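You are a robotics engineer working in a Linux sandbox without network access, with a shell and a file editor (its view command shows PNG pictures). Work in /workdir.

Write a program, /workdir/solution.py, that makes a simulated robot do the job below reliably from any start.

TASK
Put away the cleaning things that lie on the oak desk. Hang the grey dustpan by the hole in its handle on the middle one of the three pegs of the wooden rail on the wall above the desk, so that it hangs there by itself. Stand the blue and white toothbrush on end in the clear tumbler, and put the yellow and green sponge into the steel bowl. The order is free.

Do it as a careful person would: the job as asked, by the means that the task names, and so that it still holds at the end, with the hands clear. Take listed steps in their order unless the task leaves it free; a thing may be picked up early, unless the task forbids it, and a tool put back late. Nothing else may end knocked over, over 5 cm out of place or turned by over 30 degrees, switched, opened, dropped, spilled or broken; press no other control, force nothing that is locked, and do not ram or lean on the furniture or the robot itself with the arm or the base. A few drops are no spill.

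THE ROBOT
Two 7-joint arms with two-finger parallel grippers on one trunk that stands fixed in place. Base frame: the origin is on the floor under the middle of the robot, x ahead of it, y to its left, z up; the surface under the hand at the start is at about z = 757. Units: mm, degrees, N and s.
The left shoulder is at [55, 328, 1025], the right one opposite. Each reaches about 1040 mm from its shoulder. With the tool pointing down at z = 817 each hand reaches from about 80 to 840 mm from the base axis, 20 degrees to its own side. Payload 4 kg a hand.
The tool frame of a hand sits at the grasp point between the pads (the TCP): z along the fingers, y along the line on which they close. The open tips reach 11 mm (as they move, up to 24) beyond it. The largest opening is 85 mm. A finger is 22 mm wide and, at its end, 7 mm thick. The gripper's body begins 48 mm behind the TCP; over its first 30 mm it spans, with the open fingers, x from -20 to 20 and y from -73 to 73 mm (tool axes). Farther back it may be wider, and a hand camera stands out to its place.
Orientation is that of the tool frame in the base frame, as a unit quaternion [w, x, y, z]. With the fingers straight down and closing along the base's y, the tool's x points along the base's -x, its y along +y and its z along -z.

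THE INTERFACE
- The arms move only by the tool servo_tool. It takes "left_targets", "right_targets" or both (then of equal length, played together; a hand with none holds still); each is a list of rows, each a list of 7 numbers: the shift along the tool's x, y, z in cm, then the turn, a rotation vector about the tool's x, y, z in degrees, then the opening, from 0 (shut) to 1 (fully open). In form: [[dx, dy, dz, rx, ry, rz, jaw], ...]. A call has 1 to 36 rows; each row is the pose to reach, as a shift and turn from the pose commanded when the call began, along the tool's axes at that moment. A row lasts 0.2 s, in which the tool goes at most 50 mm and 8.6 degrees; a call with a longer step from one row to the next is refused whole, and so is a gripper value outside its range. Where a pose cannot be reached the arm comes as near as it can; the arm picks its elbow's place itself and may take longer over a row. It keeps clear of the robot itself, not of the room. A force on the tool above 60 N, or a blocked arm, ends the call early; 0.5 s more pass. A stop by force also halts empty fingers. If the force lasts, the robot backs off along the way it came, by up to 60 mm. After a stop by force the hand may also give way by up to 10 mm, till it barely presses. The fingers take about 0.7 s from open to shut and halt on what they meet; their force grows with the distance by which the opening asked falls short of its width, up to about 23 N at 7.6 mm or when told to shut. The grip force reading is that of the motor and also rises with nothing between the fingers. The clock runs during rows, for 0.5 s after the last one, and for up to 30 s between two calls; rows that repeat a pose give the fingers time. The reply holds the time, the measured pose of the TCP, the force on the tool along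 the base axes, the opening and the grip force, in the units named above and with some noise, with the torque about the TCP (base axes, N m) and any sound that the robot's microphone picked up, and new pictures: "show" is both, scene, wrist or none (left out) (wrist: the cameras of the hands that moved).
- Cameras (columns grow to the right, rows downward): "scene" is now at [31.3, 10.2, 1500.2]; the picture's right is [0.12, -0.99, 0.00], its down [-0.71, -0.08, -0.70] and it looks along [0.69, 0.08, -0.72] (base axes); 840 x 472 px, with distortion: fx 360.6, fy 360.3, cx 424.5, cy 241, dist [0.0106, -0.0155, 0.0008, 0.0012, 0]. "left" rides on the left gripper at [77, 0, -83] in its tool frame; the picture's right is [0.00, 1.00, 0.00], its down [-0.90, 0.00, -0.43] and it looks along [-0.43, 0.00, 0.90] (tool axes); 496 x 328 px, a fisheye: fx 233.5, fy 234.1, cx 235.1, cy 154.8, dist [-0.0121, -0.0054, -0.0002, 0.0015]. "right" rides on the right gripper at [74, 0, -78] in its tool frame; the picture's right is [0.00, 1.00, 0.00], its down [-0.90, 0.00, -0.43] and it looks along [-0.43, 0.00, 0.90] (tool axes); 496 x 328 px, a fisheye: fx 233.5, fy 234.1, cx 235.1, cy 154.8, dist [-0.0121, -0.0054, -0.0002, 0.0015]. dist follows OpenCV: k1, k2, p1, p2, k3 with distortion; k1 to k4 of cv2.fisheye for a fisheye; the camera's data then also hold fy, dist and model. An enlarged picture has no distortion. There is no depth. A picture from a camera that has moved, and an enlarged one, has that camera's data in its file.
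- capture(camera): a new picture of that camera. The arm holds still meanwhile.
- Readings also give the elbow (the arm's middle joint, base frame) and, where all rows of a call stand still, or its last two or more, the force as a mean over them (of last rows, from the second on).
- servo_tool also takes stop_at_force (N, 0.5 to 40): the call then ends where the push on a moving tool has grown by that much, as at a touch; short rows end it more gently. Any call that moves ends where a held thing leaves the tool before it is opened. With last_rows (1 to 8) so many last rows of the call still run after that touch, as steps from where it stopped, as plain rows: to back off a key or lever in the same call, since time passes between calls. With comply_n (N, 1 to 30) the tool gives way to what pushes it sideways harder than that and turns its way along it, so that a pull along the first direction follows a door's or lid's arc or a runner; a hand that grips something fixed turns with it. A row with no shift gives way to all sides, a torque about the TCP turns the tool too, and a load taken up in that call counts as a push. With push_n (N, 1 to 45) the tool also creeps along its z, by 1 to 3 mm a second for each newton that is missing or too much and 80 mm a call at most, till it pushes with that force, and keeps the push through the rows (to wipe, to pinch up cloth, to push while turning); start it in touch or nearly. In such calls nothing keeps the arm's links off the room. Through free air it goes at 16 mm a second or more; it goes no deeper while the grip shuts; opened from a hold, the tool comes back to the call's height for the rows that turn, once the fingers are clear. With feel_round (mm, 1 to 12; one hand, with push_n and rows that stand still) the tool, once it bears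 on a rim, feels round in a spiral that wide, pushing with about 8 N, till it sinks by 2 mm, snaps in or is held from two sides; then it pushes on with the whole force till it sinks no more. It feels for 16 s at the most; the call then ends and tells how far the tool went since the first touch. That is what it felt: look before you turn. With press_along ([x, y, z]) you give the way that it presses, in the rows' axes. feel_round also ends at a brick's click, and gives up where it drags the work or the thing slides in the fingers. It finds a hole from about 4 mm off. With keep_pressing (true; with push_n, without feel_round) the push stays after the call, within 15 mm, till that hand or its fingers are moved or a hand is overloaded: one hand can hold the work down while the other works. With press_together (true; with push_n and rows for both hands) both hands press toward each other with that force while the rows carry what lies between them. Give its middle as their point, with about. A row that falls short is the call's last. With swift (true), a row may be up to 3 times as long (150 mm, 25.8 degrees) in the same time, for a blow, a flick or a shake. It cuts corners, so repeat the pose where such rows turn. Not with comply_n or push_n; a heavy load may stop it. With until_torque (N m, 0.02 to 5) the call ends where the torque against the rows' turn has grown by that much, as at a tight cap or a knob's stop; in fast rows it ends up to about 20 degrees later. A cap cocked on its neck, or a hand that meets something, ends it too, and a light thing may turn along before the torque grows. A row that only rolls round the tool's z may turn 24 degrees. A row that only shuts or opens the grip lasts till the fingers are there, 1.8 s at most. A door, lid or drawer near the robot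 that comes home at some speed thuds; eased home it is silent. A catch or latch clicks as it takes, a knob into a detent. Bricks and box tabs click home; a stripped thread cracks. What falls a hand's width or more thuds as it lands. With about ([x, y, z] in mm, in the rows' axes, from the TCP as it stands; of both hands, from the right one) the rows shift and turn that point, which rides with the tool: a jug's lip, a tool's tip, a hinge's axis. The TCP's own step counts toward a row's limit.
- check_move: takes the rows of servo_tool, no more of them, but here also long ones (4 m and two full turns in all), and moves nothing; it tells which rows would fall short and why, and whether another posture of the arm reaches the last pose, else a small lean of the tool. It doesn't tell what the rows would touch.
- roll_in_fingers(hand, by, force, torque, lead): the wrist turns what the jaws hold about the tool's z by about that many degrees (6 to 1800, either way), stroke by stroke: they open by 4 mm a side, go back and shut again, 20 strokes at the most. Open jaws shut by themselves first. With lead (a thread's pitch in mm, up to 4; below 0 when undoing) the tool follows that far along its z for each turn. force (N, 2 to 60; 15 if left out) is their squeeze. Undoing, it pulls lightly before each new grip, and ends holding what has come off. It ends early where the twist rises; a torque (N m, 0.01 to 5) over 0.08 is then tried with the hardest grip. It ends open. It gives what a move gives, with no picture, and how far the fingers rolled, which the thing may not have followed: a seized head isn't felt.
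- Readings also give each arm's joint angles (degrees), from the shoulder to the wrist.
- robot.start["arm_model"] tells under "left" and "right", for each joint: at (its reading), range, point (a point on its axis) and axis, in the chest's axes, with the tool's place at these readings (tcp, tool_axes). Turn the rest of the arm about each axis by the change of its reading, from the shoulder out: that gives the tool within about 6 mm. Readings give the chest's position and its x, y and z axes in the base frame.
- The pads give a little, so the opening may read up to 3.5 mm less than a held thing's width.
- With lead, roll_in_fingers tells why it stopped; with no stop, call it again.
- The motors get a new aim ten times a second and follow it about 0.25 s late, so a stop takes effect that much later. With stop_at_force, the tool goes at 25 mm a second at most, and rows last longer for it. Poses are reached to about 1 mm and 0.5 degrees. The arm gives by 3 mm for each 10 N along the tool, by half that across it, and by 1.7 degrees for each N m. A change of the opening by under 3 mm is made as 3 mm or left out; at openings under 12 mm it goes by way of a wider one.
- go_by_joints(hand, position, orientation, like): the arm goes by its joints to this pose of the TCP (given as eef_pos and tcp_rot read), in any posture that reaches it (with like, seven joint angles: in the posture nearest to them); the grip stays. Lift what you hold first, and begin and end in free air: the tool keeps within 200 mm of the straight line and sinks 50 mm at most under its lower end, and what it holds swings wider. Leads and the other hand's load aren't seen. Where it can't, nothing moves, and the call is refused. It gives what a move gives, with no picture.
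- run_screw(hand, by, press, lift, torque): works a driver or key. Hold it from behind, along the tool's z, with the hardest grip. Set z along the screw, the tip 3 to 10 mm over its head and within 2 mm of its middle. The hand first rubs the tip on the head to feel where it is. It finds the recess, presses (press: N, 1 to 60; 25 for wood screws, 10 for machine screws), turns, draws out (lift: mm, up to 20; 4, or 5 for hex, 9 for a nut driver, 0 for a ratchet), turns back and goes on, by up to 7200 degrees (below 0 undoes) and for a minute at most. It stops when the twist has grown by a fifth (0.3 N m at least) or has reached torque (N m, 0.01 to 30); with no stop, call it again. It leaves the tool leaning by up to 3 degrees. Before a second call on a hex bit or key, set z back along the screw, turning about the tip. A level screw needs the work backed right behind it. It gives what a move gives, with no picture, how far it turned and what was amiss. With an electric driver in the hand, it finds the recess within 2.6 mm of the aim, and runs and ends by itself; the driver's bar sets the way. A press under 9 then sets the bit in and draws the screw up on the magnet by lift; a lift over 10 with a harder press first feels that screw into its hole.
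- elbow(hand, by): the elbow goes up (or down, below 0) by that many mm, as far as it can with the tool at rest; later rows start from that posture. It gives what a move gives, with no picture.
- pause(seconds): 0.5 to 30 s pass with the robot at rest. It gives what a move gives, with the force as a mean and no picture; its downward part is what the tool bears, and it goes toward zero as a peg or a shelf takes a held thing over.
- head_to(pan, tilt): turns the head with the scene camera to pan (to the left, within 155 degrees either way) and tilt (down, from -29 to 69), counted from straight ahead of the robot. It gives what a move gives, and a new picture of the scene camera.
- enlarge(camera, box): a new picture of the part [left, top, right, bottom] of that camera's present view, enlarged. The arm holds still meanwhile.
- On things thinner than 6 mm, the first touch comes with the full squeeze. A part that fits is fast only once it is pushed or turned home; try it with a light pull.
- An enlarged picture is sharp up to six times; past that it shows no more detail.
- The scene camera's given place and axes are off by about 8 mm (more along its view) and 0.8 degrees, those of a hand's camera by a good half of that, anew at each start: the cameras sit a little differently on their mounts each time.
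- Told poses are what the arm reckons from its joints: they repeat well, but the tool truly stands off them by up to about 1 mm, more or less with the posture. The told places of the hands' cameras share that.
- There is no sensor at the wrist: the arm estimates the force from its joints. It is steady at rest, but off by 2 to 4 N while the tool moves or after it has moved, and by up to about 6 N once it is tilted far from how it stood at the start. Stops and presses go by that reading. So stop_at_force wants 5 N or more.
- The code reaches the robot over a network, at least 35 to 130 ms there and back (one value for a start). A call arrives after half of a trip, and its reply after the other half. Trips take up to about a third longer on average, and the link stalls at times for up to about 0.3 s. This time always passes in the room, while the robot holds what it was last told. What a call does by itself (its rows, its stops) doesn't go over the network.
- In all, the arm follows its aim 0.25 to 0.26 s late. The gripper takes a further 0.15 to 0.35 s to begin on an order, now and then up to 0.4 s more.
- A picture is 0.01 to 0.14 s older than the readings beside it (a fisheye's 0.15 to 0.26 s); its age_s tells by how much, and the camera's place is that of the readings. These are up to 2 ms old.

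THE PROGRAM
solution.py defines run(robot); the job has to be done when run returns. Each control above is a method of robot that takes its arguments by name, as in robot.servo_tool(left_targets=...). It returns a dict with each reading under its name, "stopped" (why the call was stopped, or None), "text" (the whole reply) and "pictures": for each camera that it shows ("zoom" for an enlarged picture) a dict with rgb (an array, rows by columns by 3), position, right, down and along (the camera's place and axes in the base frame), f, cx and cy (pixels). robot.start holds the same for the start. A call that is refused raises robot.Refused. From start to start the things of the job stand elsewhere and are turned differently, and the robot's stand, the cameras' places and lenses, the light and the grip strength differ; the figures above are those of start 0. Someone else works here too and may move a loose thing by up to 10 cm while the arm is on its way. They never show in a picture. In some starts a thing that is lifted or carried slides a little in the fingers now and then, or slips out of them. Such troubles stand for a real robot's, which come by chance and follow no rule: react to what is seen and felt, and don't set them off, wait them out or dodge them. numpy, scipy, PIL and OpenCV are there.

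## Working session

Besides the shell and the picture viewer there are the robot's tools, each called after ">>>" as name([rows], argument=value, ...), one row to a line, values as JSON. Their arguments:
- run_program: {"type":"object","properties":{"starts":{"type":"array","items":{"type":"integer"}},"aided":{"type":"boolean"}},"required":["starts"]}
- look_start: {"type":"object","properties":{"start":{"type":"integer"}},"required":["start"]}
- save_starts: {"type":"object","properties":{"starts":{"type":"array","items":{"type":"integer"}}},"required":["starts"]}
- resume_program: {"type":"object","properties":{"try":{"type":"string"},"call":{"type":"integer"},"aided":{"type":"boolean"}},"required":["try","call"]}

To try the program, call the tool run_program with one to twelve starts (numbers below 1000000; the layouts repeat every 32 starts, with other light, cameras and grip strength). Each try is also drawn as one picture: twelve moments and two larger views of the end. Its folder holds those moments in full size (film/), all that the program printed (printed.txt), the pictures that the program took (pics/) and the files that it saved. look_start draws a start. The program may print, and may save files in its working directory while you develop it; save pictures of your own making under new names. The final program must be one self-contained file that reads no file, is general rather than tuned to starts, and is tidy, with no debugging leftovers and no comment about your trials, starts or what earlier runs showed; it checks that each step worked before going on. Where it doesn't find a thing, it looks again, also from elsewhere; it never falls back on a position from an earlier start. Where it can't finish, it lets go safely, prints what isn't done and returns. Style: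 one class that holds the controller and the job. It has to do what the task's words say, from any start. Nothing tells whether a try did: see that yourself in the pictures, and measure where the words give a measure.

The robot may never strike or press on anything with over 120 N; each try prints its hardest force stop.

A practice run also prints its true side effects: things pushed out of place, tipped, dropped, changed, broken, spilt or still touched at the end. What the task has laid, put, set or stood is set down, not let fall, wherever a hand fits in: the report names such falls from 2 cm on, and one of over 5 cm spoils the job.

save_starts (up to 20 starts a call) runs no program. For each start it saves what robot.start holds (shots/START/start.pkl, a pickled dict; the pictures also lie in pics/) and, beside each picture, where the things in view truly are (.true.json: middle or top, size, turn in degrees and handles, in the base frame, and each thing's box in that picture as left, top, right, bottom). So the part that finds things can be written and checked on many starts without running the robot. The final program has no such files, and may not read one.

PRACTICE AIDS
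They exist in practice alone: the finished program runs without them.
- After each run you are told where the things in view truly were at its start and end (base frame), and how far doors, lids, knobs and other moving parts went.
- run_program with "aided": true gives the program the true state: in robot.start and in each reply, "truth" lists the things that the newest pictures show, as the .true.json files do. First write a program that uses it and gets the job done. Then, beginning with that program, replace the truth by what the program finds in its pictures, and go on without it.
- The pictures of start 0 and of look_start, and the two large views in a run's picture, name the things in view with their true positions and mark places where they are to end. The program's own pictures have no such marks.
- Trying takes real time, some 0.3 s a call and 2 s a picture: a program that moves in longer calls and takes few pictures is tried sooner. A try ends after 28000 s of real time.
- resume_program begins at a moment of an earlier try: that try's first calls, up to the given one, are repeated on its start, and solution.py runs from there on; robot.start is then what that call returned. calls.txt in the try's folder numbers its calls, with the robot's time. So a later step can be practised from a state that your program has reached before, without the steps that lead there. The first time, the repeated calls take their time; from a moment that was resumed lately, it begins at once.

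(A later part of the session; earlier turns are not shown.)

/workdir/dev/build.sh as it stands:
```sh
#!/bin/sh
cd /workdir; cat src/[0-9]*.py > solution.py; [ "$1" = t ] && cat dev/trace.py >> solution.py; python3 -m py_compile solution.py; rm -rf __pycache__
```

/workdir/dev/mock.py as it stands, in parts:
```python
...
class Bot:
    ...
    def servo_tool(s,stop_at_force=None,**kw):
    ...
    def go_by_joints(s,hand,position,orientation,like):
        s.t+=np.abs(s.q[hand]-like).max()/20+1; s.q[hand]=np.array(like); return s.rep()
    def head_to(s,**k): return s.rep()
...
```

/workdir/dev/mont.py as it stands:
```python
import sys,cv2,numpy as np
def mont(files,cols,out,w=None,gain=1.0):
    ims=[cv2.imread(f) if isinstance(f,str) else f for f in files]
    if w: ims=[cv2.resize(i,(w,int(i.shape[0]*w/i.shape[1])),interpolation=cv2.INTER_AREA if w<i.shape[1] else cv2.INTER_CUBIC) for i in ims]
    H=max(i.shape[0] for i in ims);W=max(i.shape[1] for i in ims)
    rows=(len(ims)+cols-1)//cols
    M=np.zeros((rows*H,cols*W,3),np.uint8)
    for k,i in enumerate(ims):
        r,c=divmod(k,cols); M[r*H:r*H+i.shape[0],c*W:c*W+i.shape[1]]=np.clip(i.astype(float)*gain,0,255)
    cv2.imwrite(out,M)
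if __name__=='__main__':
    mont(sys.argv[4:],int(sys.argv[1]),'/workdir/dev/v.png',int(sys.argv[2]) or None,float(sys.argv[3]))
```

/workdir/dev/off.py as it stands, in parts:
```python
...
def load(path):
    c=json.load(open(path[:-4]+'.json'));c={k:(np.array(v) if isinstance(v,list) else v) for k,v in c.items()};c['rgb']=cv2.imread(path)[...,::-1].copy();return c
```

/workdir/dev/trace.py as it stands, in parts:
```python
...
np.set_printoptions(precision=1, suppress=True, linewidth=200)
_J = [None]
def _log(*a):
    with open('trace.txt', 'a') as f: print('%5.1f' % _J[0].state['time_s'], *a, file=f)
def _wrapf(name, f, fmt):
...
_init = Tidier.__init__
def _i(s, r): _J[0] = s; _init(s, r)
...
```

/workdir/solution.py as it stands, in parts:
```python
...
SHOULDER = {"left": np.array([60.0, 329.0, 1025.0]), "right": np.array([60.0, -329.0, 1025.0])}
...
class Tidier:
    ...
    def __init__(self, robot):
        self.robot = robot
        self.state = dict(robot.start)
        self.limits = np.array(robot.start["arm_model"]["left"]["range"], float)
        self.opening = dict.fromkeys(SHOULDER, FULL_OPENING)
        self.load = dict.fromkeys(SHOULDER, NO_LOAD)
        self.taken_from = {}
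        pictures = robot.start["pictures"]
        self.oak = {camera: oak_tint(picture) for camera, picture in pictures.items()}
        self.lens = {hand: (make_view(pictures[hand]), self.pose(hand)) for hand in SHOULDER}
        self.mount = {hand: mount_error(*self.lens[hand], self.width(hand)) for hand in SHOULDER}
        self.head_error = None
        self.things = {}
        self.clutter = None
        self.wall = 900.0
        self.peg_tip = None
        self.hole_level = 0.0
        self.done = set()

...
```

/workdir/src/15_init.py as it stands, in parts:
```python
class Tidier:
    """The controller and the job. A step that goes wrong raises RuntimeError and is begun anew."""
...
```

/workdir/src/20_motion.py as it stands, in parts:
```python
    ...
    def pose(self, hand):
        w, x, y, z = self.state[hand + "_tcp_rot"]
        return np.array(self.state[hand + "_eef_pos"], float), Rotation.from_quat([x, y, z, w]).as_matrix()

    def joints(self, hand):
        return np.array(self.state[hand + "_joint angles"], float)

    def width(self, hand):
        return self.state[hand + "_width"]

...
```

>>> run_program(starts=[3,4,5,8,9,10,11,13])

```text
start 3: the program ran to its end; ended at 373 s after 177 calls; force stops 0; side effects: none; picture: runs/014_start3/film.png
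truly, at the start (base frame, mm): dustpan middle [692.0, 200.0, 789.0], turned 0.0 degrees; middle peg top [982.0, -150.0, 1226.0], turned -90.0 degrees; toothbrush middle [354.0, 310.0, 765.0], turned -1.0 degrees; tumbler middle [566.0, 7.0, 803.0], turned -126.0 degrees; sponge middle [417.0, 114.0, 773.0]; steel mixing bowl middle [450.0, -220.0, 807.0], turned -91.0 degrees; surface spray bottle trigger middle [487.0, -401.0, 982.0], turned to -0.0 degrees (shut 0.0, open 20.0); soap dispenser pump middle [349.0, -425.0, 915.0], slid to -0.0 (shut 0.0, open 13.0); surface spray bottle middle [500.0, -435.0, 892.0], turned -70.0 degrees; soap dispenser middle [340.0, -430.0, 825.0], turned -150.0 degrees; tail comb middle [345.0, 430.0, 759.0], turned -82.0 degrees; comb middle [330.0, 180.0, 759.0], turned -96.0 degrees
truly, at the end (base frame, mm): dustpan middle [973.0, -150.0, 1064.0], turned -180.0 degrees; middle peg top [982.0, -150.0, 1226.0], turned -90.0 degrees; toothbrush middle [561.0, 31.0, 847.0], turned 106.0 degrees; tumbler middle [566.0, 7.0, 803.0], turned -126.0 degrees; sponge middle [448.0, -224.0, 778.0]; steel mixing bowl middle [450.0, -220.0, 807.0], turned -91.0 degrees; surface spray bottle trigger middle [487.0, -401.0, 982.0], turned to -0.0 degrees (shut 0.0, open 20.0); soap dispenser pump middle [349.0, -425.0, 915.0], slid to -0.0 (shut 0.0, open 13.0); surface spray bottle middle [500.0, -435.0, 892.0], turned -70.0 degrees; soap dispenser middle [340.0, -430.0, 825.0], turned -150.0 degrees; tail comb middle [346.0, 430.0, 759.0], turned -82.0 degrees
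truly, parts that move: surface spray bottle trigger turns from 0 (shut) to 20 (open) degrees: -0 at the start, -0 to -0 on the way, -0 at the end; soap dispenser pump slides from 0 (shut) to 13 (open) mm: -0 at the start, -0 to -0 on the way, -0 at the end; hair dryer switch slides from 0 (shut) to 20 (open) mm: -0 at the start, -0 to -0 on the way, -0 at the end
stand_toothbrush: the fingers missed the toothbrush
  at 200.9
stand_toothbrush: the fingers missed the toothbrush
  at 229.9
stand_toothbrush: the fingers missed the toothbrush
  at 259.1
stand_toothbrush: the fingers missed the toothbrush
  at 287.7
stand_toothbrush: the fingers missed the toothbrush
  at 316.8
All three things are put away.

start 4: the program ran to its end; ended at 370 s after 180 calls; force stops 0; side effects: none; picture: runs/014_start4/film.png
truly, at the start (base frame, mm): dustpan middle [642.0, 200.0, 789.0], turned 0.0 degrees; middle peg top [932.0, -150.0, 1226.0], turned -90.0 degrees; toothbrush middle [448.0, 407.0, 765.0], turned 26.0 degrees; tumbler middle [391.0, -20.0, 803.0], turned -136.0 degrees; sponge middle [371.0, 152.0, 773.0]; steel mixing bowl middle [350.0, -230.0, 807.0], turned -90.0 degrees; surface spray bottle trigger middle [437.0, -401.0, 982.0], turned to -0.0 degrees (shut 0.0, open 20.0); surface spray bottle middle [450.0, -435.0, 892.0], turned -70.0 degrees; soap dispenser pump middle [299.0, -425.0, 915.0], slid to -0.0 (shut 0.0, open 13.0); tail comb middle [295.0, 430.0, 759.0], turned -82.0 degrees; hair dryer plug middle [750.0, -538.0, 897.0], turned -180.0 degrees; soap dispenser middle [290.0, -430.0, 825.0], turned -150.0 degrees; comb middle [280.0, 180.0, 759.0], turned -96.0 degrees
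truly, at the end (base frame, mm): dustpan middle [923.0, -150.0, 1064.0], turned -179.0 degrees; middle peg top [932.0, -150.0, 1226.0], turned -90.0 degrees; toothbrush middle [382.0, -43.0, 847.0], turned -105.0 degrees; tumbler middle [391.0, -20.0, 803.0], turned -136.0 degrees; sponge middle [351.0, -225.0, 779.0]; steel mixing bowl middle [350.0, -230.0, 807.0], turned -90.0 degrees; surface spray bottle trigger middle [437.0, -401.0, 982.0], turned to -0.0 degrees (shut 0.0, open 20.0); soap dispenser pump middle [299.0, -425.0, 915.0], slid to -0.0 (shut 0.0, open 13.0); surface spray bottle middle [450.0, -435.0, 892.0], turned -70.0 degrees; soap dispenser middle [290.0, -430.0, 825.0], turned -150.0 degrees; tail comb middle [295.0, 430.0, 759.0], turned -82.0 degrees
truly, parts that move: surface spray bottle trigger turns from 0 (shut) to 20 (open) degrees: -0 at the start, -0 to -0 on the way, -0 at the end; soap dispenser pump slides from 0 (shut) to 13 (open) mm: -0 at the start, -0 to -0 on the way, -0 at the end; hair dryer switch slides from 0 (shut) to 20 (open) mm: -0 at the start, -0 to -0 on the way, -0 at the end
stand_toothbrush: the fingers missed the toothbrush
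  at 196.2
stand_toothbrush: go_by_joints was refused: it found no way there; nothing moved
  at 227.2
stand_toothbrush: go_by_joints was refused: it found no way there; nothing moved
  at 258.2
stand_toothbrush: go_by_joints was refused: it found no way there; nothing moved
  at 288.9
stand_toothbrush: go_by_joints was refused: it found no way there; nothing moved
  at 318.6
All three things are put away.

start 5: the program ran to its end; ended at 421 s after 208 calls; force stops 0; side effects: none; picture: runs/014_start5/film.png
truly, at the start (base frame, mm): dustpan middle [642.0, 150.0, 789.0], turned 0.0 degrees; middle peg top [932.0, -200.0, 1226.0], turned -90.0 degrees; toothbrush middle [332.0, 407.0, 765.0], turned -89.0 degrees; tumbler middle [395.0, -88.0, 803.0], turned 4.0 degrees; sponge middle [401.0, 66.0, 773.0]; steel mixing bowl middle [350.0, -280.0, 807.0], turned -90.0 degrees; surface spray bottle trigger middle [437.0, -451.0, 982.0], turned to -0.0 degrees (shut 0.0, open 20.0); soap dispenser pump middle [299.0, -475.0, 915.0], slid to -0.0 (shut 0.0, open 13.0); surface spray bottle middle [450.0, -485.0, 892.0], turned -70.0 degrees; soap dispenser middle [290.0, -480.0, 825.0], turned -150.0 degrees; tail comb middle [295.0, 380.0, 759.0], turned -82.0 degrees; comb middle [280.0, 130.0, 759.0], turned -96.0 degrees; nail brush middle [290.0, -70.0, 774.0], turned -78.0 degrees
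truly, at the end (base frame, mm): dustpan middle [920.0, -200.0, 1064.0], turned -179.0 degrees; middle peg top [932.0, -200.0, 1226.0], turned -90.0 degrees; toothbrush middle [351.0, 318.0, 765.0], turned -93.0 degrees; tumbler middle [395.0, -88.0, 803.0], turned 4.0 degrees; sponge middle [351.0, -275.0, 779.0]; steel mixing bowl middle [350.0, -280.0, 807.0], turned -90.0 degrees; surface spray bottle trigger middle [437.0, -451.0, 982.0], turned to -0.0 degrees (shut 0.0, open 20.0); soap dispenser pump middle [299.0, -475.0, 915.0], slid to -0.0 (shut 0.0, open 13.0); surface spray bottle middle [450.0, -485.0, 892.0], turned -70.0 degrees; soap dispenser middle [290.0, -480.0, 825.0], turned -150.0 degrees; tail comb middle [295.0, 380.0, 759.0], turned -82.0 degrees; nail brush middle [290.0, -70.0, 774.0], turned -78.0 degrees
truly, parts that move: surface spray bottle trigger turns from 0 (shut) to 20 (open) degrees: -0 at the start, -0 to -0 on the way, -0 at the end; soap dispenser pump slides from 0 (shut) to 13 (open) mm: -0 at the start, -0 to -0 on the way, -0 at the end; hair dryer switch slides from 0 (shut) to 20 (open) mm: -0 at the start, -0 to -0 on the way, -0 at the end
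stand_toothbrush: stopped in row 6 (left hand): the held thing left the tool; the commanded pose is now the measured one
  at 169.3
stand_toothbrush: the fingers didn't feel the desk
  at 194.6
stand_toothbrush: the fingers didn't feel the desk
  at 215.4
stand_toothbrush: the tumbler isn't where it was
  at 257.6
stand_toothbrush: the fingers didn't feel the desk
  at 278.2
stand_toothbrush: the tumbler isn't where it was
letting go with the right hand: stopped (right hand): the held thing left the tool; the commanded pose is now the measured one
  at 309.4
stand_toothbrush: the fingers didn't feel the desk
  at 335.6
stand_toothbrush: the fingers didn't feel the desk
  at 356.4
stand_toothbrush: the fingers didn't feel the desk
  at 377.3
stand_toothbrush: the tumbler isn't where it was
  at 421.1
Not put away: toothbrush.

start 8: the program ran to its end; ended at 310 s after 156 calls; force stops 0; side effects: none; picture: runs/014_start8/film.png
truly, at the start (base frame, mm): dustpan middle [642.0, 200.0, 789.0], turned 0.0 degrees; middle peg top [932.0, -150.0, 1226.0], turned -90.0 degrees; toothbrush middle [441.0, 184.0, 765.0], turned -91.0 degrees; tumbler middle [508.0, -5.0, 803.0], turned 176.0 degrees; sponge middle [363.0, 166.0, 773.0]; steel mixing bowl middle [350.0, -230.0, 807.0], turned -90.0 degrees; surface spray bottle trigger middle [437.0, -401.0, 982.0], turned to -0.0 degrees (shut 0.0, open 20.0); surface spray bottle middle [450.0, -435.0, 892.0], turned -70.0 degrees; soap dispenser pump middle [299.0, -425.0, 915.0], slid to -0.0 (shut 0.0, open 13.0); tail comb middle [295.0, 430.0, 759.0], turned -82.0 degrees; hair dryer plug middle [750.0, -538.0, 897.0], turned -180.0 degrees; soap dispenser middle [290.0, -430.0,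 825.0], turned -150.0 degrees; hair dryer switch middle [699.0, -185.0, 801.0], slid to -0.0 (shut 0.0, open 20.0); comb middle [280.0, 180.0, 759.0], turned -96.0 degrees
truly, at the end (base frame, mm): dustpan middle [920.0, -150.0, 1064.0], turned -180.0 degrees; middle peg top [932.0, -150.0, 1226.0], turned -90.0 degrees; toothbrush middle [501.0, -29.0, 847.0], turned -106.0 degrees; tumbler middle [508.0, -5.0, 803.0], turned 176.0 degrees; sponge middle [348.0, -229.0, 778.0]; steel mixing bowl middle [350.0, -230.0, 807.0], turned -90.0 degrees; surface spray bottle trigger middle [437.0, -401.0, 982.0], turned to -0.0 degrees (shut 0.0, open 20.0); soap dispenser pump middle [299.0, -425.0, 915.0], slid to -0.0 (shut 0.0, open 13.0); surface spray bottle middle [450.0, -435.0, 892.0], turned -70.0 degrees; soap dispenser middle [290.0, -430.0, 825.0], turned -150.0 degrees; tail comb middle [295.0, 430.0, 759.0], turned -82.0 degrees
truly, parts that move: surface spray bottle trigger turns from 0 (shut) to 20 (open) degrees: -0 at the start, -0 to -0 on the way, -0 at the end; soap dispenser pump slides from 0 (shut) to 13 (open) mm: -0 at the start, -0 to -0 on the way, -0 at the end; hair dryer switch slides from 0 (shut) to 20 (open) mm: -0 at the start, -0 to -0 on the way, -0 at the end
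stow_sponge: go_by_joints was refused: it found no way there; nothing moved
  at 49.2
stow_sponge: the fingers missed the sponge
  at 233.4
stow_sponge: the fingers missed the sponge
  at 254.8
stow_sponge: the fingers missed the sponge
  at 276.2
All three things are put away.

start 9: the program ran to its end; ended at 221 s after 96 calls; force stops 0; side effects: none; picture: runs/014_start9/film.png
truly, at the start (base frame, mm): dustpan middle [692.0, 200.0, 789.0], turned 0.0 degrees; middle peg top [982.0, -150.0, 1226.0], turned -90.0 degrees; toothbrush middle [431.0, 307.0, 765.0], turned 64.0 degrees; tumbler middle [586.0, 17.0, 803.0], turned 10.0 degrees; sponge middle [439.0, 144.0, 773.0]; steel mixing bowl middle [400.0, -230.0, 807.0], turned -90.0 degrees; surface spray bottle trigger middle [487.0, -401.0, 982.0], turned to -0.0 degrees (shut 0.0, open 20.0); soap dispenser pump middle [349.0, -425.0, 915.0], slid to -0.0 (shut 0.0, open 13.0); surface spray bottle middle [500.0, -435.0, 892.0], turned -70.0 degrees; soap dispenser middle [340.0, -430.0, 825.0], turned -150.0 degrees; tail comb middle [345.0, 430.0, 759.0], turned -82.0 degrees; comb middle [330.0, 180.0, 759.0], turned -96.0 degrees
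truly, at the end (base frame, mm): dustpan middle [970.0, -150.0, 1064.0], turned 180.0 degrees; middle peg top [982.0, -150.0, 1226.0], turned -90.0 degrees; toothbrush middle [598.0, -5.0, 848.0], turned -58.0 degrees; tumbler middle [586.0, 17.0, 803.0], turned 10.0 degrees; sponge middle [399.0, -227.0, 778.0]; steel mixing bowl middle [400.0, -230.0, 807.0], turned -90.0 degrees; surface spray bottle trigger middle [487.0, -401.0, 982.0], turned to -0.0 degrees (shut 0.0, open 20.0); soap dispenser pump middle [349.0, -425.0, 915.0], slid to -0.0 (shut 0.0, open 13.0); surface spray bottle middle [500.0, -435.0, 892.0], turned -70.0 degrees; soap dispenser middle [340.0, -430.0, 825.0], turned -150.0 degrees; tail comb middle [345.0, 430.0, 759.0], turned -82.0 degrees
truly, parts that move: surface spray bottle trigger turns from 0 (shut) to 20 (open) degrees: -0 at the start, -0 to -0 on the way, -0 at the end; soap dispenser pump slides from 0 (shut) to 13 (open) mm: -0 at the start, -0 to -0 on the way, -0 at the end; hair dryer switch slides from 0 (shut) to 20 (open) mm: -0 at the start, -0 to -0 on the way, -0 at the end
All three things are put away.

start 10: the program ran to its end; ended at 464 s after 243 calls; force stops 0; side effects: none; picture: runs/014_start10/film.png
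truly, at the start (base frame, mm): dustpan middle [692.0, 150.0, 789.0], turned 0.0 degrees; middle peg top [982.0, -200.0, 1226.0], turned -90.0 degrees; toothbrush middle [501.0, 403.0, 765.0], turned 161.0 degrees; tumbler middle [546.0, -28.0, 803.0], turned 88.0 degrees; sponge middle [415.0, 55.0, 773.0]; steel mixing bowl middle [390.0, -284.0, 807.0], turned 2.0 degrees; surface spray bottle trigger middle [487.0, -451.0, 982.0], turned to -0.0 degrees (shut 0.0, open 20.0); soap dispenser pump middle [349.0, -475.0, 915.0], slid to -0.0 (shut 0.0, open 13.0); surface spray bottle middle [500.0, -485.0, 892.0], turned -70.0 degrees; soap dispenser middle [340.0, -480.0, 825.0], turned -150.0 degrees; tail comb middle [345.0, 380.0, 759.0], turned -82.0 degrees; comb middle [330.0, 130.0, 759.0], turned -96.0 degrees; nail brush middle [340.0, -70.0, 774.0], turned -78.0 degrees
truly, at the end (base frame, mm): dustpan middle [970.0, -200.0, 1064.0], turned 179.0 degrees; middle peg top [982.0, -200.0, 1226.0], turned -90.0 degrees; toothbrush middle [500.0, 411.0, 765.0], turned 160.0 degrees; tumbler middle [546.0, -28.0, 803.0], turned 88.0 degrees; sponge middle [387.0, -287.0, 778.0]; steel mixing bowl middle [390.0, -284.0, 807.0], turned 2.0 degrees; surface spray bottle trigger middle [487.0, -451.0, 982.0], turned to -0.0 degrees (shut 0.0, open 20.0); soap dispenser pump middle [349.0, -475.0, 915.0], slid to -0.0 (shut 0.0, open 13.0); surface spray bottle middle [500.0, -485.0, 892.0], turned -70.0 degrees; soap dispenser middle [340.0, -480.0, 825.0], turned -150.0 degrees; tail comb middle [345.0, 380.0, 759.0], turned -82.0 degrees; nail brush middle [340.0, -70.0, 774.0], turned -78.0 degrees
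truly, parts that move: surface spray bottle trigger turns from 0 (shut) to 20 (open) degrees: -0 at the start, -0 to -0 on the way, -0 at the end; soap dispenser pump slides from 0 (shut) to 13 (open) mm: -0 at the start, -0 to -0 on the way, -0 at the end; hair dryer switch slides from 0 (shut) to 20 (open) mm: -0 at the start, -0 to -0 on the way, -0 at the end
stand_toothbrush: stopped in row 6 (left hand): the held thing left the tool; the commanded pose is now the measured one
  at 197.9
stand_toothbrush: go_by_joints was refused: it found no way there; nothing moved
  at 229.4
stand_toothbrush: go_by_joints was refused: it found no way there; nothing moved
letting go with the left hand: stopped in row 5 (left hand): the held thing left the tool; the commanded pose is now the measured one
  at 253.0
stand_toothbrush: go_by_joints was refused: it found no way there; nothing moved
letting go with the left hand: stopped in row 3 (left hand): the held thing left the tool; the commanded pose is now the measured one
  at 280.6
stand_toothbrush: go_by_joints was refused: it found no way there; nothing moved
  at 317.0
stand_toothbrush: go_by_joints was refused: it found no way there; nothing moved
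letting go with the left hand: stopped in row 3 (left hand): the held thing left the tool; the commanded pose is now the measured one
  at 339.1
stand_toothbrush: go_by_joints was refused: it found no way there; nothing moved
  at 375.3
stand_toothbrush: go_by_joints was refused: it found no way there; nothing moved
  at 408.4
stand_toothbrush: go_by_joints was refused: it found no way there; nothing moved
  at 440.6
stand_toothbrush: stopped in row 5 (left hand): the held thing left the tool; the commanded pose is now the measured one
  at 463.5
Not put away: toothbrush.

start 11: the program ran to its end; ended at 230 s after 100 calls; force stops 0; side effects: none; picture: runs/014_start11/film.png
truly, at the start (base frame, mm): dustpan middle [692.0, 200.0, 789.0], turned 0.0 degrees; middle peg top [982.0, -150.0, 1226.0], turned -90.0 degrees; toothbrush middle [495.0, 467.0, 765.0], turned 146.0 degrees; tumbler middle [480.0, -26.0, 803.0], turned 5.0 degrees; sponge middle [420.0, 120.0, 773.0]; steel mixing bowl middle [416.0, -211.0, 807.0], turned -1.0 degrees; surface spray bottle trigger middle [487.0, -401.0, 982.0], turned to -0.0 degrees (shut 0.0, open 20.0); soap dispenser pump middle [349.0, -425.0, 915.0], slid to -0.0 (shut 0.0, open 13.0); surface spray bottle middle [500.0, -435.0, 892.0], turned -70.0 degrees; soap dispenser middle [340.0, -430.0, 825.0], turned -150.0 degrees; tail comb middle [345.0, 430.0, 759.0], turned -82.0 degrees; comb middle [330.0, 180.0, 759.0], turned -96.0 degrees; hair dryer plug middle [800.0, -538.0, 897.0], turned -180.0 degrees
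truly, at the end (base frame, mm): dustpan middle [968.0, -150.0, 1064.0], turned 179.0 degrees; middle peg top [982.0, -150.0, 1226.0], turned -90.0 degrees; toothbrush middle [478.0, -51.0, 847.0], turned -91.0 degrees; tumbler middle [480.0, -26.0, 803.0], turned 5.0 degrees; sponge middle [417.0, -213.0, 778.0]; steel mixing bowl middle [416.0, -211.0, 807.0], turned -1.0 degrees; surface spray bottle trigger middle [487.0, -401.0, 982.0], turned to -0.0 degrees (shut 0.0, open 20.0); soap dispenser pump middle [349.0, -425.0, 915.0], slid to -0.0 (shut 0.0, open 13.0); surface spray bottle middle [500.0, -435.0, 892.0], turned -70.0 degrees; soap dispenser middle [340.0, -430.0, 825.0], turned -150.0 degrees; tail comb middle [345.0, 430.0, 759.0], turned -82.0 degrees
truly, parts that move: surface spray bottle trigger turns from 0 (shut) to 20 (open) degrees: -0 at the start, -0 to -0 on the way, -0 at the end; soap dispenser pump slides from 0 (shut) to 13 (open) mm: -0 at the start, -0 to -0 on the way, -0 at the end; hair dryer switch slides from 0 (shut) to 20 (open) mm: -0 at the start, -0 to -0 on the way, -0 at the end
All three things are put away.

start 13: the program ran to its end; ended at 344 s after 162 calls; force stops 0; side effects: none; picture: runs/014_start13/film.png
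truly, at the start (base frame, mm): dustpan middle [642.0, 200.0, 789.0], turned 0.0 degrees; middle peg top [932.0, -150.0, 1226.0], turned -90.0 degrees; toothbrush middle [434.0, 498.0, 765.0], turned -10.0 degrees; tumbler middle [393.0, -36.0, 803.0], turned 164.0 degrees; sponge middle [394.0, 124.0, 773.0]; steel mixing bowl middle [313.0, -223.0, 807.0], turned -179.0 degrees; surface spray bottle trigger middle [437.0, -401.0, 982.0], turned to -0.0 degrees (shut 0.0, open 20.0); soap dispenser pump middle [299.0, -425.0, 915.0], slid to -0.0 (shut 0.0, open 13.0); surface spray bottle middle [450.0, -435.0, 892.0], turned -70.0 degrees; soap dispenser middle [290.0, -430.0, 825.0], turned -150.0 degrees; tail comb middle [295.0, 430.0, 759.0], turned -82.0 degrees; comb middle [280.0, 180.0, 759.0], turned -96.0 degrees
truly, at the end (base frame, mm): dustpan middle [923.0, -150.0, 1064.0], turned -179.0 degrees; middle peg top [932.0, -150.0, 1226.0], turned -90.0 degrees; toothbrush middle [381.0, -58.0, 847.0], turned -118.0 degrees; tumbler middle [393.0, -36.0, 803.0], turned 164.0 degrees; sponge middle [311.0, -224.0, 778.0]; steel mixing bowl middle [313.0, -223.0, 807.0], turned -179.0 degrees; surface spray bottle trigger middle [437.0, -401.0, 982.0], turned to -0.0 degrees (shut 0.0, open 20.0); soap dispenser pump middle [299.0, -425.0, 915.0], slid to -0.0 (shut 0.0, open 13.0); surface spray bottle middle [450.0, -435.0, 892.0], turned -70.0 degrees; soap dispenser middle [290.0, -430.0, 825.0], turned -150.0 degrees; tail comb middle [295.0, 430.0, 759.0], turned -82.0 degrees
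truly, parts that move: surface spray bottle trigger turns from 0 (shut) to 20 (open) degrees: -0 at the start, -0 to -0 on the way, -0 at the end; soap dispenser pump slides from 0 (shut) to 13 (open) mm: -0 at the start, -0 to -0 on the way, -0 at the end; hair dryer switch slides from 0 (shut) to 20 (open) mm: -0 at the start, -0 to -0 on the way, -0 at the end
hang_dustpan: stopped in row 18 (right hand): the held thing left the tool; the commanded pose is now the measured one
  at 130.2
stand_toothbrush: stopped in row 7 (left hand): the held thing left the tool; the commanded pose is now the measured one
  at 156.9
stand_toothbrush: stopped (left hand): the held thing left the tool; the commanded pose is now the measured one
  at 273.2
stand_toothbrush: stopped in row 5 (left hand): the held thing left the tool; the commanded pose is now the measured one
  at 296.7
All three things are put away.
```

```bash
cd /workdir/runs; for s in 3 5; do echo "== $s"; awk '$1>135' 014_start$s/trace.txt | cut -c1-110 | head -70; done
```

```text
== 3
146.5 hole 0.70 [74.7  2.2  2.7]
147.9 hole 0.72 [74.4  2.7 -0.3]
149.3 hole 0.79 [74.4  2.6 -0.5]
150.9   peg err [-0.6  0.6  0.3] False [-1.3, 0.2, -3.3]
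154.1   peg err [0.8 0.  0.1] False [0.5, 1.0, -5.5]
154.1 hole 0.98 [74.2  2.5  0.5]
155.6 release r [ 972.  -149.9 1147.2] w 21.6
161.3 hole 0.96 [73.8  1.9  3.4]
170.2 bowl H 0.47 [ 446. -223.] 0.0
178.0 tooth h 0.84 [259.8 310.9] -1.4
200.9 after trouble
202.0 bowl H 0.48 [ 445. -224.] 0.0
209.1 tooth h 0.83 [258.6 314.4] -2.8
229.9 after trouble
231.0 bowl H 0.48 [ 446. -223.] 0.0
238.1 tooth h 0.82 [258.2 315.4] -3.2
259.1 after trouble
260.2 bowl H 0.47 [ 446. -223.] 0.0
267.0 tooth h 0.82 [258.2 313.8] -3.6
287.7 after trouble
288.8 bowl H 0.48 [ 445. -224.] 0.0
296.2 tooth h 0.82 [258.2 313. ] -3.9
316.8 after trouble
317.9 bowl H 0.48 [ 445. -224.] 0.0
325.0 tooth h 0.82 [258.4 314.7] -5.0
336.5 grip r [373.4 304.5 782.5] w10.8 f32
352.4 tumbl H 0.62 [565.2   6. ] 0.0
358.5 release r [562.9  13.5 885.1] w 10.8
372.6 area 395
372.6 area 533
== 5
144.6 tooth h 0.89 [341.1 425.1] -90.0
147.6 tooth h 0.86 [344.5 401.9] -90.0
150.1 tooth h 0.83 [345.5 403.3] -90.0
160.5 grip l [345.8 288.2 783.1] w10.8 f32
169.3 after trouble
170.3 bowl H 0.60 [ 345. -279.] 0.0
180.1 tooth h 0.87 [349.  397.7] -90.0
194.6 after trouble
200.7 tooth h 0.87 [349.  398.3] -90.0
215.4 after trouble
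216.5 bowl H 0.60 [ 345. -279.] 0.0
221.6 tooth h 0.85 [349.  397.1] -90.0
232.0 grip r [349.  282.2 782.1] w10.4 f31
240.1 tumbl H 0.06 [ 577.  -240.2] 0.0
257.6 after trouble
263.7 tooth h 0.85 [353.1 402.1] -91.4
278.2 after trouble
284.2 tooth h 0.86 [351.4 403.3] -90.7
294.5 grip r [349.7 287.9 781.9] w10.8 f32
302.8 tumbl H 0.05 [ 577.  -242.2] 0.0
309.4 after trouble
314.0 bowl H 0.60 [ 345. -279.] 0.0
320.7 tooth h 0.85 [354.7 411.3] -92.9
335.6 after trouble
341.7 tooth h 0.86 [356.9 412.4] -93.2
356.4 after trouble
362.6 tooth h 0.86 [357.5 412.4] -93.2
377.3 after trouble
383.5 tooth h 0.85 [355.9 411.3] -92.9
394.1 grip r [350.1 296.7 782.1] w10.8 f31
402.8 tumbl H 0.05 [ 246.5 -108.2] 0.0
421.1 after trouble
```

```bash
cd /workdir/runs; ls 014_start3; head -c 1500 014_start3/calls.txt; echo; grep -n -i "refus" 014_start{4,8,10}/calls.txt | head
```

```text
calls.txt
film
film.png
pics
printed.txt
solution.py
trace.txt
1 3.2 s go_by_joints
2 5.1 s go_by_joints
3 6.3 s head_to
4 13.0 s go_by_joints
5 13.1 s capture
6 15.9 s go_by_joints
7 17.0 s head_to
8 17.1 s capture
9 18.3 s head_to
10 23.9 s go_by_joints
11 24.0 s capture
12 25.4 s servo_tool
13 27.8 s servo_tool
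14 29.4 s servo_tool
15 31.7 s servo_tool
16 33.9 s go_by_joints
17 36.3 s go_by_joints
18 36.4 s capture
19 38.7 s servo_tool
20 43.5 s servo_tool
21 45.0 s servo_tool
22 47.4 s servo_tool
23 47.4 s capture
24 49.1 s head_to
25 54.0 s go_by_joints
26 54.0 s capture
27 56.1 s servo_tool
28 57.2 s pause
29 57.3 s enlarge
30 58.8 s servo_tool
31 59.8 s pause
32 59.9 s enlarge
33 61.6 s servo_tool
34 63.2 s go_by_joints
35 69.0 s go_by_joints
36 70.4 s head_to
37 88.2 s go_by_joints
38 88.3 s capture
39 91.0 s servo_tool
40 92.2 s servo_tool
41 94.5 s servo_tool
42 96.4 s servo_tool
43 102.2 s servo_tool
44 103.6 s servo_tool
45 105.2 s servo_tool
46 108.1 s go_by_joints
47 109.3 s servo_tool
48 112.3 s go_by_joints
49 115.2 s go_by_joints
50 118.2 s go_by_joints
51 121.2 s go_by_joints
52 121.3 s capture
53 123.9 s servo_tool
54 125.1 s servo_tool
55 127.5 s servo_tool
56 128.9 s servo_tool
57 129.0 s enlarge
58 134.5 s servo_tool
59 142.3 s servo_tool
60 144.9 s servo_tool
61 146.5 s servo_tool
62 146.6 s enlarge
63 147.9 s servo_tool
64 148.0 s enlarge
65 149.3 s servo_tool
66 149.4 s enlarge
67 150.9 s servo_tool
68 154.1 s servo_tool
69 154.2 s enlarge
70 155.6 s servo_tool
71 156.9 s servo_tool
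72 158.7 s servo_tool
73 161.3
```

```bash
cd /workdir; cat dev/at.py; sed -n 75,110p runs/014_start3/calls.txt | tr '\n' ';'; ls runs/014_start3/pics | tr '\n' ' ' | head -c 1500; ls runs/014_start3/film
```

```text
import json,glob,os
def at(run,t,cam):
    # pictures are numbered apart from calls: pair them in order
    kinds={'capture':None,'head_to':None,'enlarge':None}
    ts=[float(l.split()[1]) for l in open(f'/workdir/runs/{run}/calls.txt') if l.split()[3] in kinds]
    fs=[f for f in sorted(glob.glob(f'/workdir/runs/{run}/pics/*.png')) if not os.path.basename(f).startswith('000')]
    assert len(ts)==len(fs),(len(ts),len(fs))
    return min(((abs(a-t),f) for a,f in zip(ts,fs) if f.endswith(cam+'.png')))[1]
75 163.8 s go_by_joints;76 169.1 s go_by_joints;77 170.2 s head_to;78 173.1 s servo_tool;79 175.5 s go_by_joints;80 178.0 s go_by_joints;81 178.1 s capture;82 181.2 s servo_tool;83 182.6 s servo_tool;84 184.9 s servo_tool;85 186.5 s servo_tool;86 187.7 s servo_tool;87 189.1 s servo_tool;88 190.5 s servo_tool;89 191.9 s servo_tool;90 193.7 s servo_tool;91 196.8 s go_by_joints;92 199.1 s go_by_joints;93 200.9 s servo_tool;94 202.0 s head_to;95 206.6 s go_by_joints;96 209.1 s go_by_joints;97 209.3 s capture;98 212.0 s servo_tool;99 213.2 s servo_tool;100 215.6 s servo_tool;101 217.0 s servo_tool;102 218.2 s servo_tool;103 219.8 s servo_tool;104 221.1 s servo_tool;105 222.7 s servo_tool;106 226.0 s go_by_joints;107 228.3 s go_by_joints;108 229.9 s servo_tool;109 231.0 s head_to;110 235.6 s go_by_joints;000_left.json 000_left.png 000_right.json 000_right.png 000_scene.json 000_scene.png 004_scene.json 004_scene.png 007_right.json 007_right.png 009_scene.json 009_scene.png 010_scene.json 010_scene.png 011_scene.json 011_scene.png 014_right.json 014_right.png 023_right.json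 023_right.png 029_right.json 029_right.png 030_scene.json 030_scene.png 032_right.json 032_right.png 036_zoom.json 036_zoom.png 039_zoom.json 039_zoom.png 045_scene.json 045_scene.png 048_left.json 048_left.png 066_right.json 066_right.png 073_zoom.json 073_zoom.png 079_zoom.json 079_zoom.png 081_zoom.json 081_zoom.png 083_zoom.json 083_zoom.png 087_zoom.json 087_zoom.png 093_zoom.json 093_zoom.png 096_scene.json 096_scene.png 100_right.json 100_right.png 115_scene.json 115_scene.png 118_right.json 118_right.png 132_scene.json 132_scene.png 135_right.json 135_right.png 149_scene.json 149_scene.png 152_right.json 152_right.png 165_scene.json 165_scene.png 168_right.json 168_right.png 181_scene.json 181_scene.png 184_right.json 184_right.png 195_scene.json 195_scene.png 203_right.json 203_right.png 206_scene.json 206_scene.png 00_0s.png
01_17s.png
02_29s.png
03_56s.png
04_88s.png
05_115s.png
06_151s.png
07_192s.png
08_231s.png
09_275s.png
10_335s.png
11_373s.png
```

```bash
cd /workdir; cat >> dev/trace.py <<'EOF'
_call = Tidier.call
def _c(s, control, **a):
    def w(t):
        with open('all.txt', 'a') as f: print(t, file=f)
    hand = a.get('hand') or ('left' if 'left_targets' in a else 'right' if 'right_targets' in a else None)
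    try:
        r = _call(s, control, **a)
    except RuntimeError as e:
        w('%5.1f REFUSED %s %s from %s' % (s.state['time_s'], control, a if control != 'servo_tool' else '', s.joints(hand) if hand else '')); raise
    if hand:
        w('%5.1f %s %s %s z%s w%.1f g%.0f F%s q%s %s' % (s.state['time_s'], control[:5], hand[0], s.pose(hand)[0], s.pose(hand)[1][:, 2], s.width(hand), s.state[hand + '_grasp_force'], s.state[hand + '_wrist_force'], s.joints(hand).round().astype(int), (r['stopped'] or '')[:60]))
    else:
        w('%5.1f %s %s' % (s.state['time_s'], control, a.get('camera', '')))
    return r
Tidier.call = _c
EOF
dev/build.sh t; python3 dev/mont.py 3 500 1.0 runs/014_start3/pics/100_right.png runs/014_start3/film/07_192s.png runs/014_start3/film/10_335s.png
```

```text
(no output)
```

>>> resume_program(try="014_start3", call=76)

```text
start 3: the program crashed; ended at 169 s after 0 calls; force stops 0; side effects: none; picture: runs/015_start3/film.png
truly, at the start (base frame, mm): dustpan middle [692.0, 200.0, 789.0], turned 0.0 degrees; middle peg top [982.0, -150.0, 1226.0], turned -90.0 degrees; toothbrush middle [354.0, 310.0, 765.0], turned -1.0 degrees; tumbler middle [566.0, 7.0, 803.0], turned -126.0 degrees; sponge middle [417.0, 114.0, 773.0]; steel mixing bowl middle [450.0, -220.0, 807.0], turned -91.0 degrees; surface spray bottle trigger middle [487.0, -401.0, 982.0], turned to -0.0 degrees (shut 0.0, open 20.0); soap dispenser pump middle [349.0, -425.0, 915.0], slid to -0.0 (shut 0.0, open 13.0); surface spray bottle middle [500.0, -435.0, 892.0], turned -70.0 degrees; soap dispenser middle [340.0, -430.0, 825.0], turned -150.0 degrees; tail comb middle [345.0, 430.0, 759.0], turned -82.0 degrees; comb middle [330.0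, 180.0, 759.0], turned -96.0 degrees
truly, at the end (base frame, mm): dustpan middle [973.0, -150.0, 1064.0], turned -180.0 degrees; toothbrush middle [354.0, 310.0, 765.0], turned -1.0 degrees; tumbler middle [566.0, 7.0, 803.0], turned -126.0 degrees; sponge middle [448.0, -224.0, 778.0]; steel mixing bowl middle [450.0, -220.0, 807.0], turned -91.0 degrees; surface spray bottle trigger middle [487.0, -401.0, 982.0], turned to -0.0 degrees (shut 0.0, open 20.0); soap dispenser pump middle [349.0, -425.0, 915.0], slid to -0.0 (shut 0.0, open 13.0); surface spray bottle middle [500.0, -435.0, 892.0], turned -70.0 degrees; soap dispenser middle [340.0, -430.0, 825.0], turned -150.0 degrees; tail comb middle [345.0, 430.0, 759.0], turned -82.0 degrees
truly, parts that move: surface spray bottle trigger turns from 0 (shut) to 20 (open) degrees: -0 at the start, -0 to -0 on the way, -0 at the end; soap dispenser pump slides from 0 (shut) to 13 (open) mm: -0 at the start, -0 to -0 on the way, -0 at the end
Traceback (most recent call last):
  File "solution.py", line 1152, in run
    Tidier(robot).work()
    ~~~~~~^^^^^^^
  File "solution.py", line 1174, in _i
    def _i(s, r): _J[0] = s; _init(s, r)
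                             ~~~~~^^^^^^
  File "solution.py", line 495, in __init__
    self.lens = {hand: (make_view(pictures[hand]), self.pose(hand)) for hand in SHOULDER}
                                  ~~~~~~~~^^^^^^
KeyError: 'left'
```

```bash
cd /workdir; python3 - <<'EOF'
p='dev/trace.py'; s=open(p).read()
s=s.replace("def _i(s, r): _J[0] = s; _init(s, r)","""def _i(s, r):
    _J[0] = s
    resumed = r.start['time_s'] > 0.5
    if resumed:
        st = dict(r.start); st['pictures'] = {}
        for h in SHOULDER: r.servo_tool(**{h + '_targets': [[0, 0, 0, 0, 0, 0, 1]]})
        r.head_to(pan=5, tilt=50)
        for c in ('left', 'right', 'scene'):
            rep = r.capture(camera=c); pics = rep.pop('pictures'); st.update(rep); st['pictures'][c] = pics[c]
        st.setdefault('arm_model', {'left': {'range': RANGE_}})
        r.start = st
    _init(s, r)
    if resumed: s.done = set(DONE_); s.wall = WALL_""")
s=s.replace("_J = [None]","_J = [None]\nDONE_ = ['sponge', 'dustpan']; WALL_ = 900\nRANGE_ = __RANGE__")
import pickle
st=pickle.load(open('shots/3/start.pkl','rb'))
s=s.replace('__RANGE__',repr(st['arm_model']['left']['range']))
open(p,'w').write(s)
EOF
dev/build.sh t; grep -n RANGE_ solution.py | head -2
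```

```text
1160:RANGE_ = [[-175.0, 175.0], [-126.0, 126.0], [-175.0, 175.0], [2.0, 145.0], [-175.0, 175.0], [-117.0, 117.0], [-175.0, 175.0]]
1185:        st.setdefault('arm_model', {'left': {'range': RANGE_}})
```

>>> resume_program(try="014_start3", call=76)

```text
start 3: the program ran to its end; ended at 254 s after 46 calls; force stops 0; side effects: none; picture: runs/016_start3/film.png
truly, at the start (base frame, mm): dustpan middle [692.0, 200.0, 789.0], turned 0.0 degrees; middle peg top [982.0, -150.0, 1226.0], turned -90.0 degrees; toothbrush middle [354.0, 310.0, 765.0], turned -1.0 degrees; tumbler middle [566.0, 7.0, 803.0], turned -126.0 degrees; sponge middle [417.0, 114.0, 773.0]; steel mixing bowl middle [450.0, -220.0, 807.0], turned -91.0 degrees; surface spray bottle trigger middle [487.0, -401.0, 982.0], turned to -0.0 degrees (shut 0.0, open 20.0); soap dispenser pump middle [349.0, -425.0, 915.0], slid to -0.0 (shut 0.0, open 13.0); surface spray bottle middle [500.0, -435.0, 892.0], turned -70.0 degrees; soap dispenser middle [340.0, -430.0, 825.0], turned -150.0 degrees; tail comb middle [345.0, 430.0, 759.0], turned -82.0 degrees; comb middle [330.0, 180.0, 759.0], turned -96.0 degrees
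truly, at the end (base frame, mm): dustpan middle [973.0, -150.0, 1064.0], turned -180.0 degrees; toothbrush middle [354.0, 310.0, 765.0], turned -1.0 degrees; tumbler middle [566.0, 7.0, 803.0], turned -126.0 degrees; sponge middle [448.0, -224.0, 778.0]; steel mixing bowl middle [450.0, -220.0, 807.0], turned -91.0 degrees; surface spray bottle trigger middle [487.0, -401.0, 982.0], turned to -0.0 degrees (shut 0.0, open 20.0); soap dispenser pump middle [349.0, -425.0, 915.0], slid to -0.0 (shut 0.0, open 13.0); surface spray bottle middle [500.0, -435.0, 892.0], turned -70.0 degrees; soap dispenser middle [340.0, -430.0, 825.0], turned -150.0 degrees; tail comb middle [345.0, 430.0, 759.0], turned -82.0 degrees
truly, parts that move: surface spray bottle trigger turns from 0 (shut) to 20 (open) degrees: -0 at the start, -0 to -0 on the way, -0 at the end; soap dispenser pump slides from 0 (shut) to 13 (open) mm: -0 at the start, -0 to -0 on the way, -0 at the end; hair dryer switch slides from 0 (shut) to 20 (open) mm: -0 at the start, -0 to -0 on the way, -0 at the end
align_head: the tumbler isn't where it was
  at 181.7
align_head: the tumbler isn't where it was
  at 189.7
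align_head: the tumbler isn't where it was
  at 197.7
align_head: the tumbler isn't where it was
  at 205.7
align_head: the tumbler isn't where it was
  at 213.5
align_head: the tumbler isn't where it was
  at 221.4
align_head: the tumbler isn't where it was
  at 229.6
align_head: the tumbler isn't where it was
  at 237.7
align_head: the tumbler isn't where it was
  at 245.7
align_head: the tumbler isn't where it was
  at 253.5
Not put away: toothbrush.
```

View /workdir/dev/v.png

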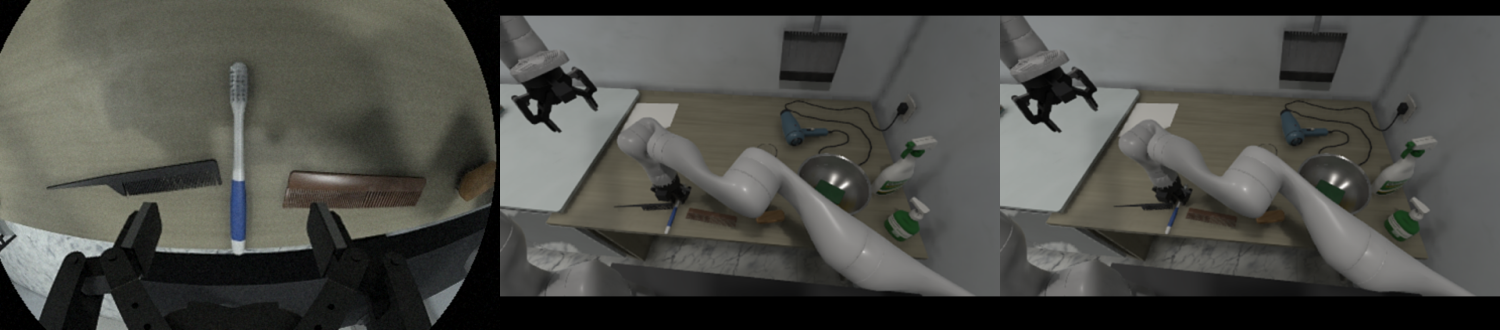

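```bash
cd /workdir; head -12 runs/016_start3/trace.txt; head -8 runs/016_start3/all.txt; ls runs/016_start3/pics | grep png | head -12;  python3 dev/mont.py 3 500 1.0 $(ls runs/016_start3/pics/*.png | head -6)
```

```text
174.9 bowl H 0.43 [ 448. -228.] 0.0
178.9 tumbl h 0.37 [570.8  23. ] 0.0
181.7 after trouble
182.8 bowl H 0.43 [ 448. -228.] 0.0
186.8 tumbl h 0.39 [570.8  22. ] 0.0
189.7 after trouble
190.8 bowl H 0.42 [ 448. -228.] 0.0
194.9 tumbl h 0.36 [571.8  17. ] 0.0
197.7 after trouble
198.8 bowl H 0.43 [ 448. -228.] 0.0
202.9 tumbl h 0.35 [571.   22.2] 0.0
205.7 after trouble
174.9 head_to 
178.9 go_by r [566.9   2.5 966.8] z[ 0. -0. -1.] w85.3 g0 F[0.3, -1.3, -0.1] q[ 33  45  -1  54   1  81 -34] 
178.9 capture right
181.7 go_by r [ 399.9 -310.1 1131. ] z[ 0. -0. -1.] w85.3 g0 F[0.1, -1.1, 0.2] q[ 6  3  3 87  0 89 -3] 
182.8 head_to 
186.8 go_by r [567.2   2.2 966.6] z[ 0. -0. -1.] w85.3 g0 F[0.4, -2.7, -0.4] q[ 33  45   0  54   0  81 -33] 
186.8 capture right
189.7 go_by r [ 399.4 -310.3 1130.5] z[ 0. -0. -1.] w85.3 g0 F[2.9, -3.0, -0.5] q[ 7  3  4 88  0 89 -3] 
102_scene.png
103_left.png
104_right.png
105_scene.png
106_scene.png
108_right.png
110_scene.png
112_right.png
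114_scene.png
116_right.png
118_scene.png
120_right.png
```

View /workdir/dev/v.png

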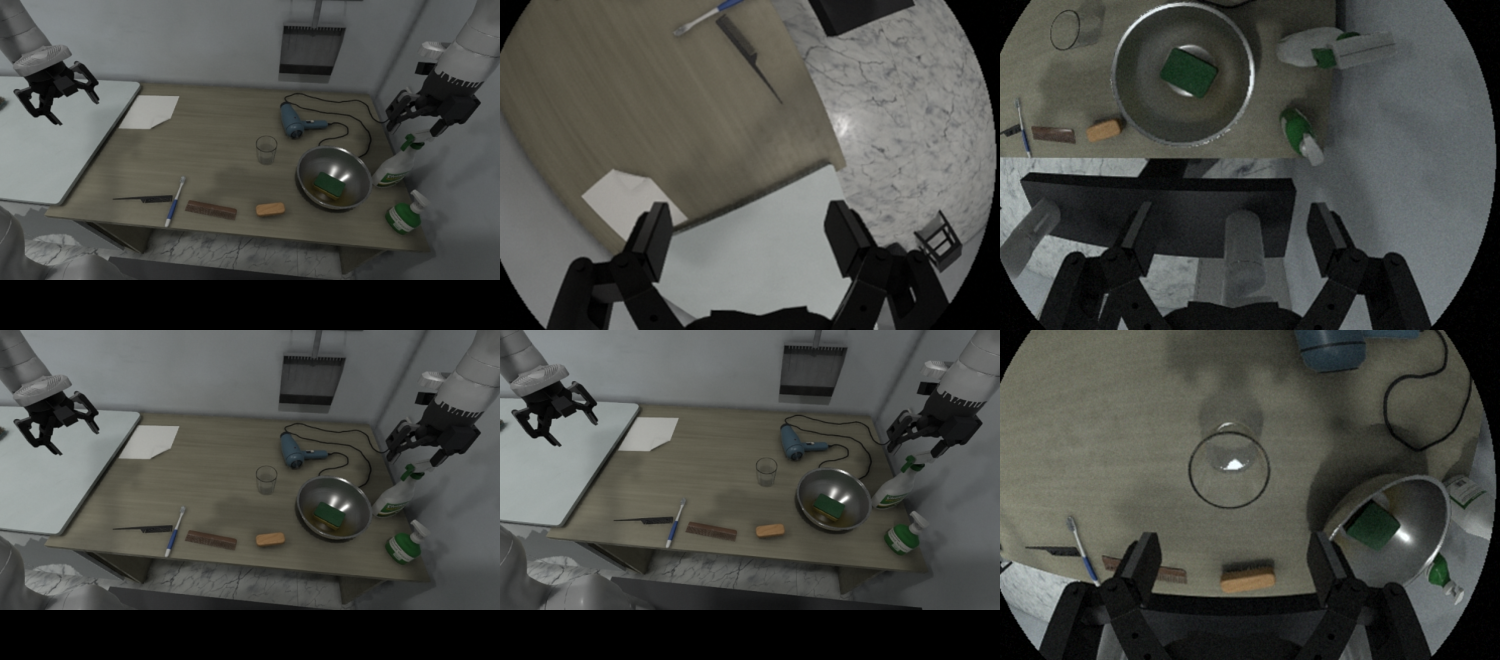

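```bash
cd /workdir; python3 - <<'EOF'
p='dev/trace.py'; s=open(p).read()
s=s.replace("        r.head_to(pan=5, tilt=50)\n","""        r.go_by_joints(hand='left', position=[373, 335, 1130], orientation=[0, 0, 1, 0], like=[-107, -15, -82, 90, -15, 92, -156])
        r.go_by_joints(hand='right', position=[373, -335, 1130], orientation=[0, 0, 1, 0], like=[-107, -17, -80, 90, -17, 93, -152])
        r.head_to(pan=6, tilt=46)
""")
open(p,'w').write(s)
EOF
dev/build.sh t
```

```text
(no output)
```

>>> resume_program(try="014_start3", call=76)

```text
start 3: the program ran to its end; ended at 544 s after 184 calls; force stops 0; side effects: none; picture: runs/017_start3/film.png
truly, at the start (base frame, mm): dustpan middle [692.0, 200.0, 789.0], turned 0.0 degrees; middle peg top [982.0, -150.0, 1226.0], turned -90.0 degrees; toothbrush middle [354.0, 310.0, 765.0], turned -1.0 degrees; tumbler middle [566.0, 7.0, 803.0], turned -126.0 degrees; sponge middle [417.0, 114.0, 773.0]; steel mixing bowl middle [450.0, -220.0, 807.0], turned -91.0 degrees; surface spray bottle trigger middle [487.0, -401.0, 982.0], turned to -0.0 degrees (shut 0.0, open 20.0); soap dispenser pump middle [349.0, -425.0, 915.0], slid to -0.0 (shut 0.0, open 13.0); surface spray bottle middle [500.0, -435.0, 892.0], turned -70.0 degrees; soap dispenser middle [340.0, -430.0, 825.0], turned -150.0 degrees; tail comb middle [345.0, 430.0, 759.0], turned -82.0 degrees; comb middle [330.0, 180.0, 759.0], turned -96.0 degrees
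truly, at the end (base frame, mm): dustpan middle [973.0, -150.0, 1064.0], turned -180.0 degrees; toothbrush middle [579.0, -14.0, 847.0], turned -65.0 degrees; tumbler middle [566.0, 7.0, 803.0], turned -126.0 degrees; sponge middle [448.0, -224.0, 778.0]; steel mixing bowl middle [450.0, -220.0, 807.0], turned -91.0 degrees; surface spray bottle trigger middle [487.0, -401.0, 982.0], turned to -0.0 degrees (shut 0.0, open 20.0); soap dispenser pump middle [349.0, -425.0, 915.0], slid to -0.0 (shut 0.0, open 13.0); surface spray bottle middle [500.0, -435.0, 892.0], turned -70.0 degrees; soap dispenser middle [340.0, -430.0, 825.0], turned -150.0 degrees; tail comb middle [345.0, 432.0, 759.0], turned -82.0 degrees
truly, parts that move: surface spray bottle trigger turns from 0 (shut) to 20 (open) degrees: -0 at the start, -0 to -0 on the way, -0 at the end; soap dispenser pump slides from 0 (shut) to 13 (open) mm: -0 at the start, -0 to -0 on the way, -0 at the end; hair dryer switch slides from 0 (shut) to 20 (open) mm: -0 at the start, -0 to -0 on the way, -0 at the end
stand_toothbrush: go_by_joints was refused: it found no way there; nothing moved
  at 264.6
stand_toothbrush: the fingers missed the toothbrush
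  at 295.1
stand_toothbrush: go_by_joints was refused: it found no way there; nothing moved
  at 339.0
stand_toothbrush: go_by_joints was refused: it found no way there; nothing moved
  at 383.4
stand_toothbrush: the fingers missed the toothbrush
  at 411.8
stand_toothbrush: go_by_joints was refused: it found no way there; nothing moved
  at 455.6
stand_toothbrush: the fingers missed the toothbrush
  at 482.0
All three things are put away.
```

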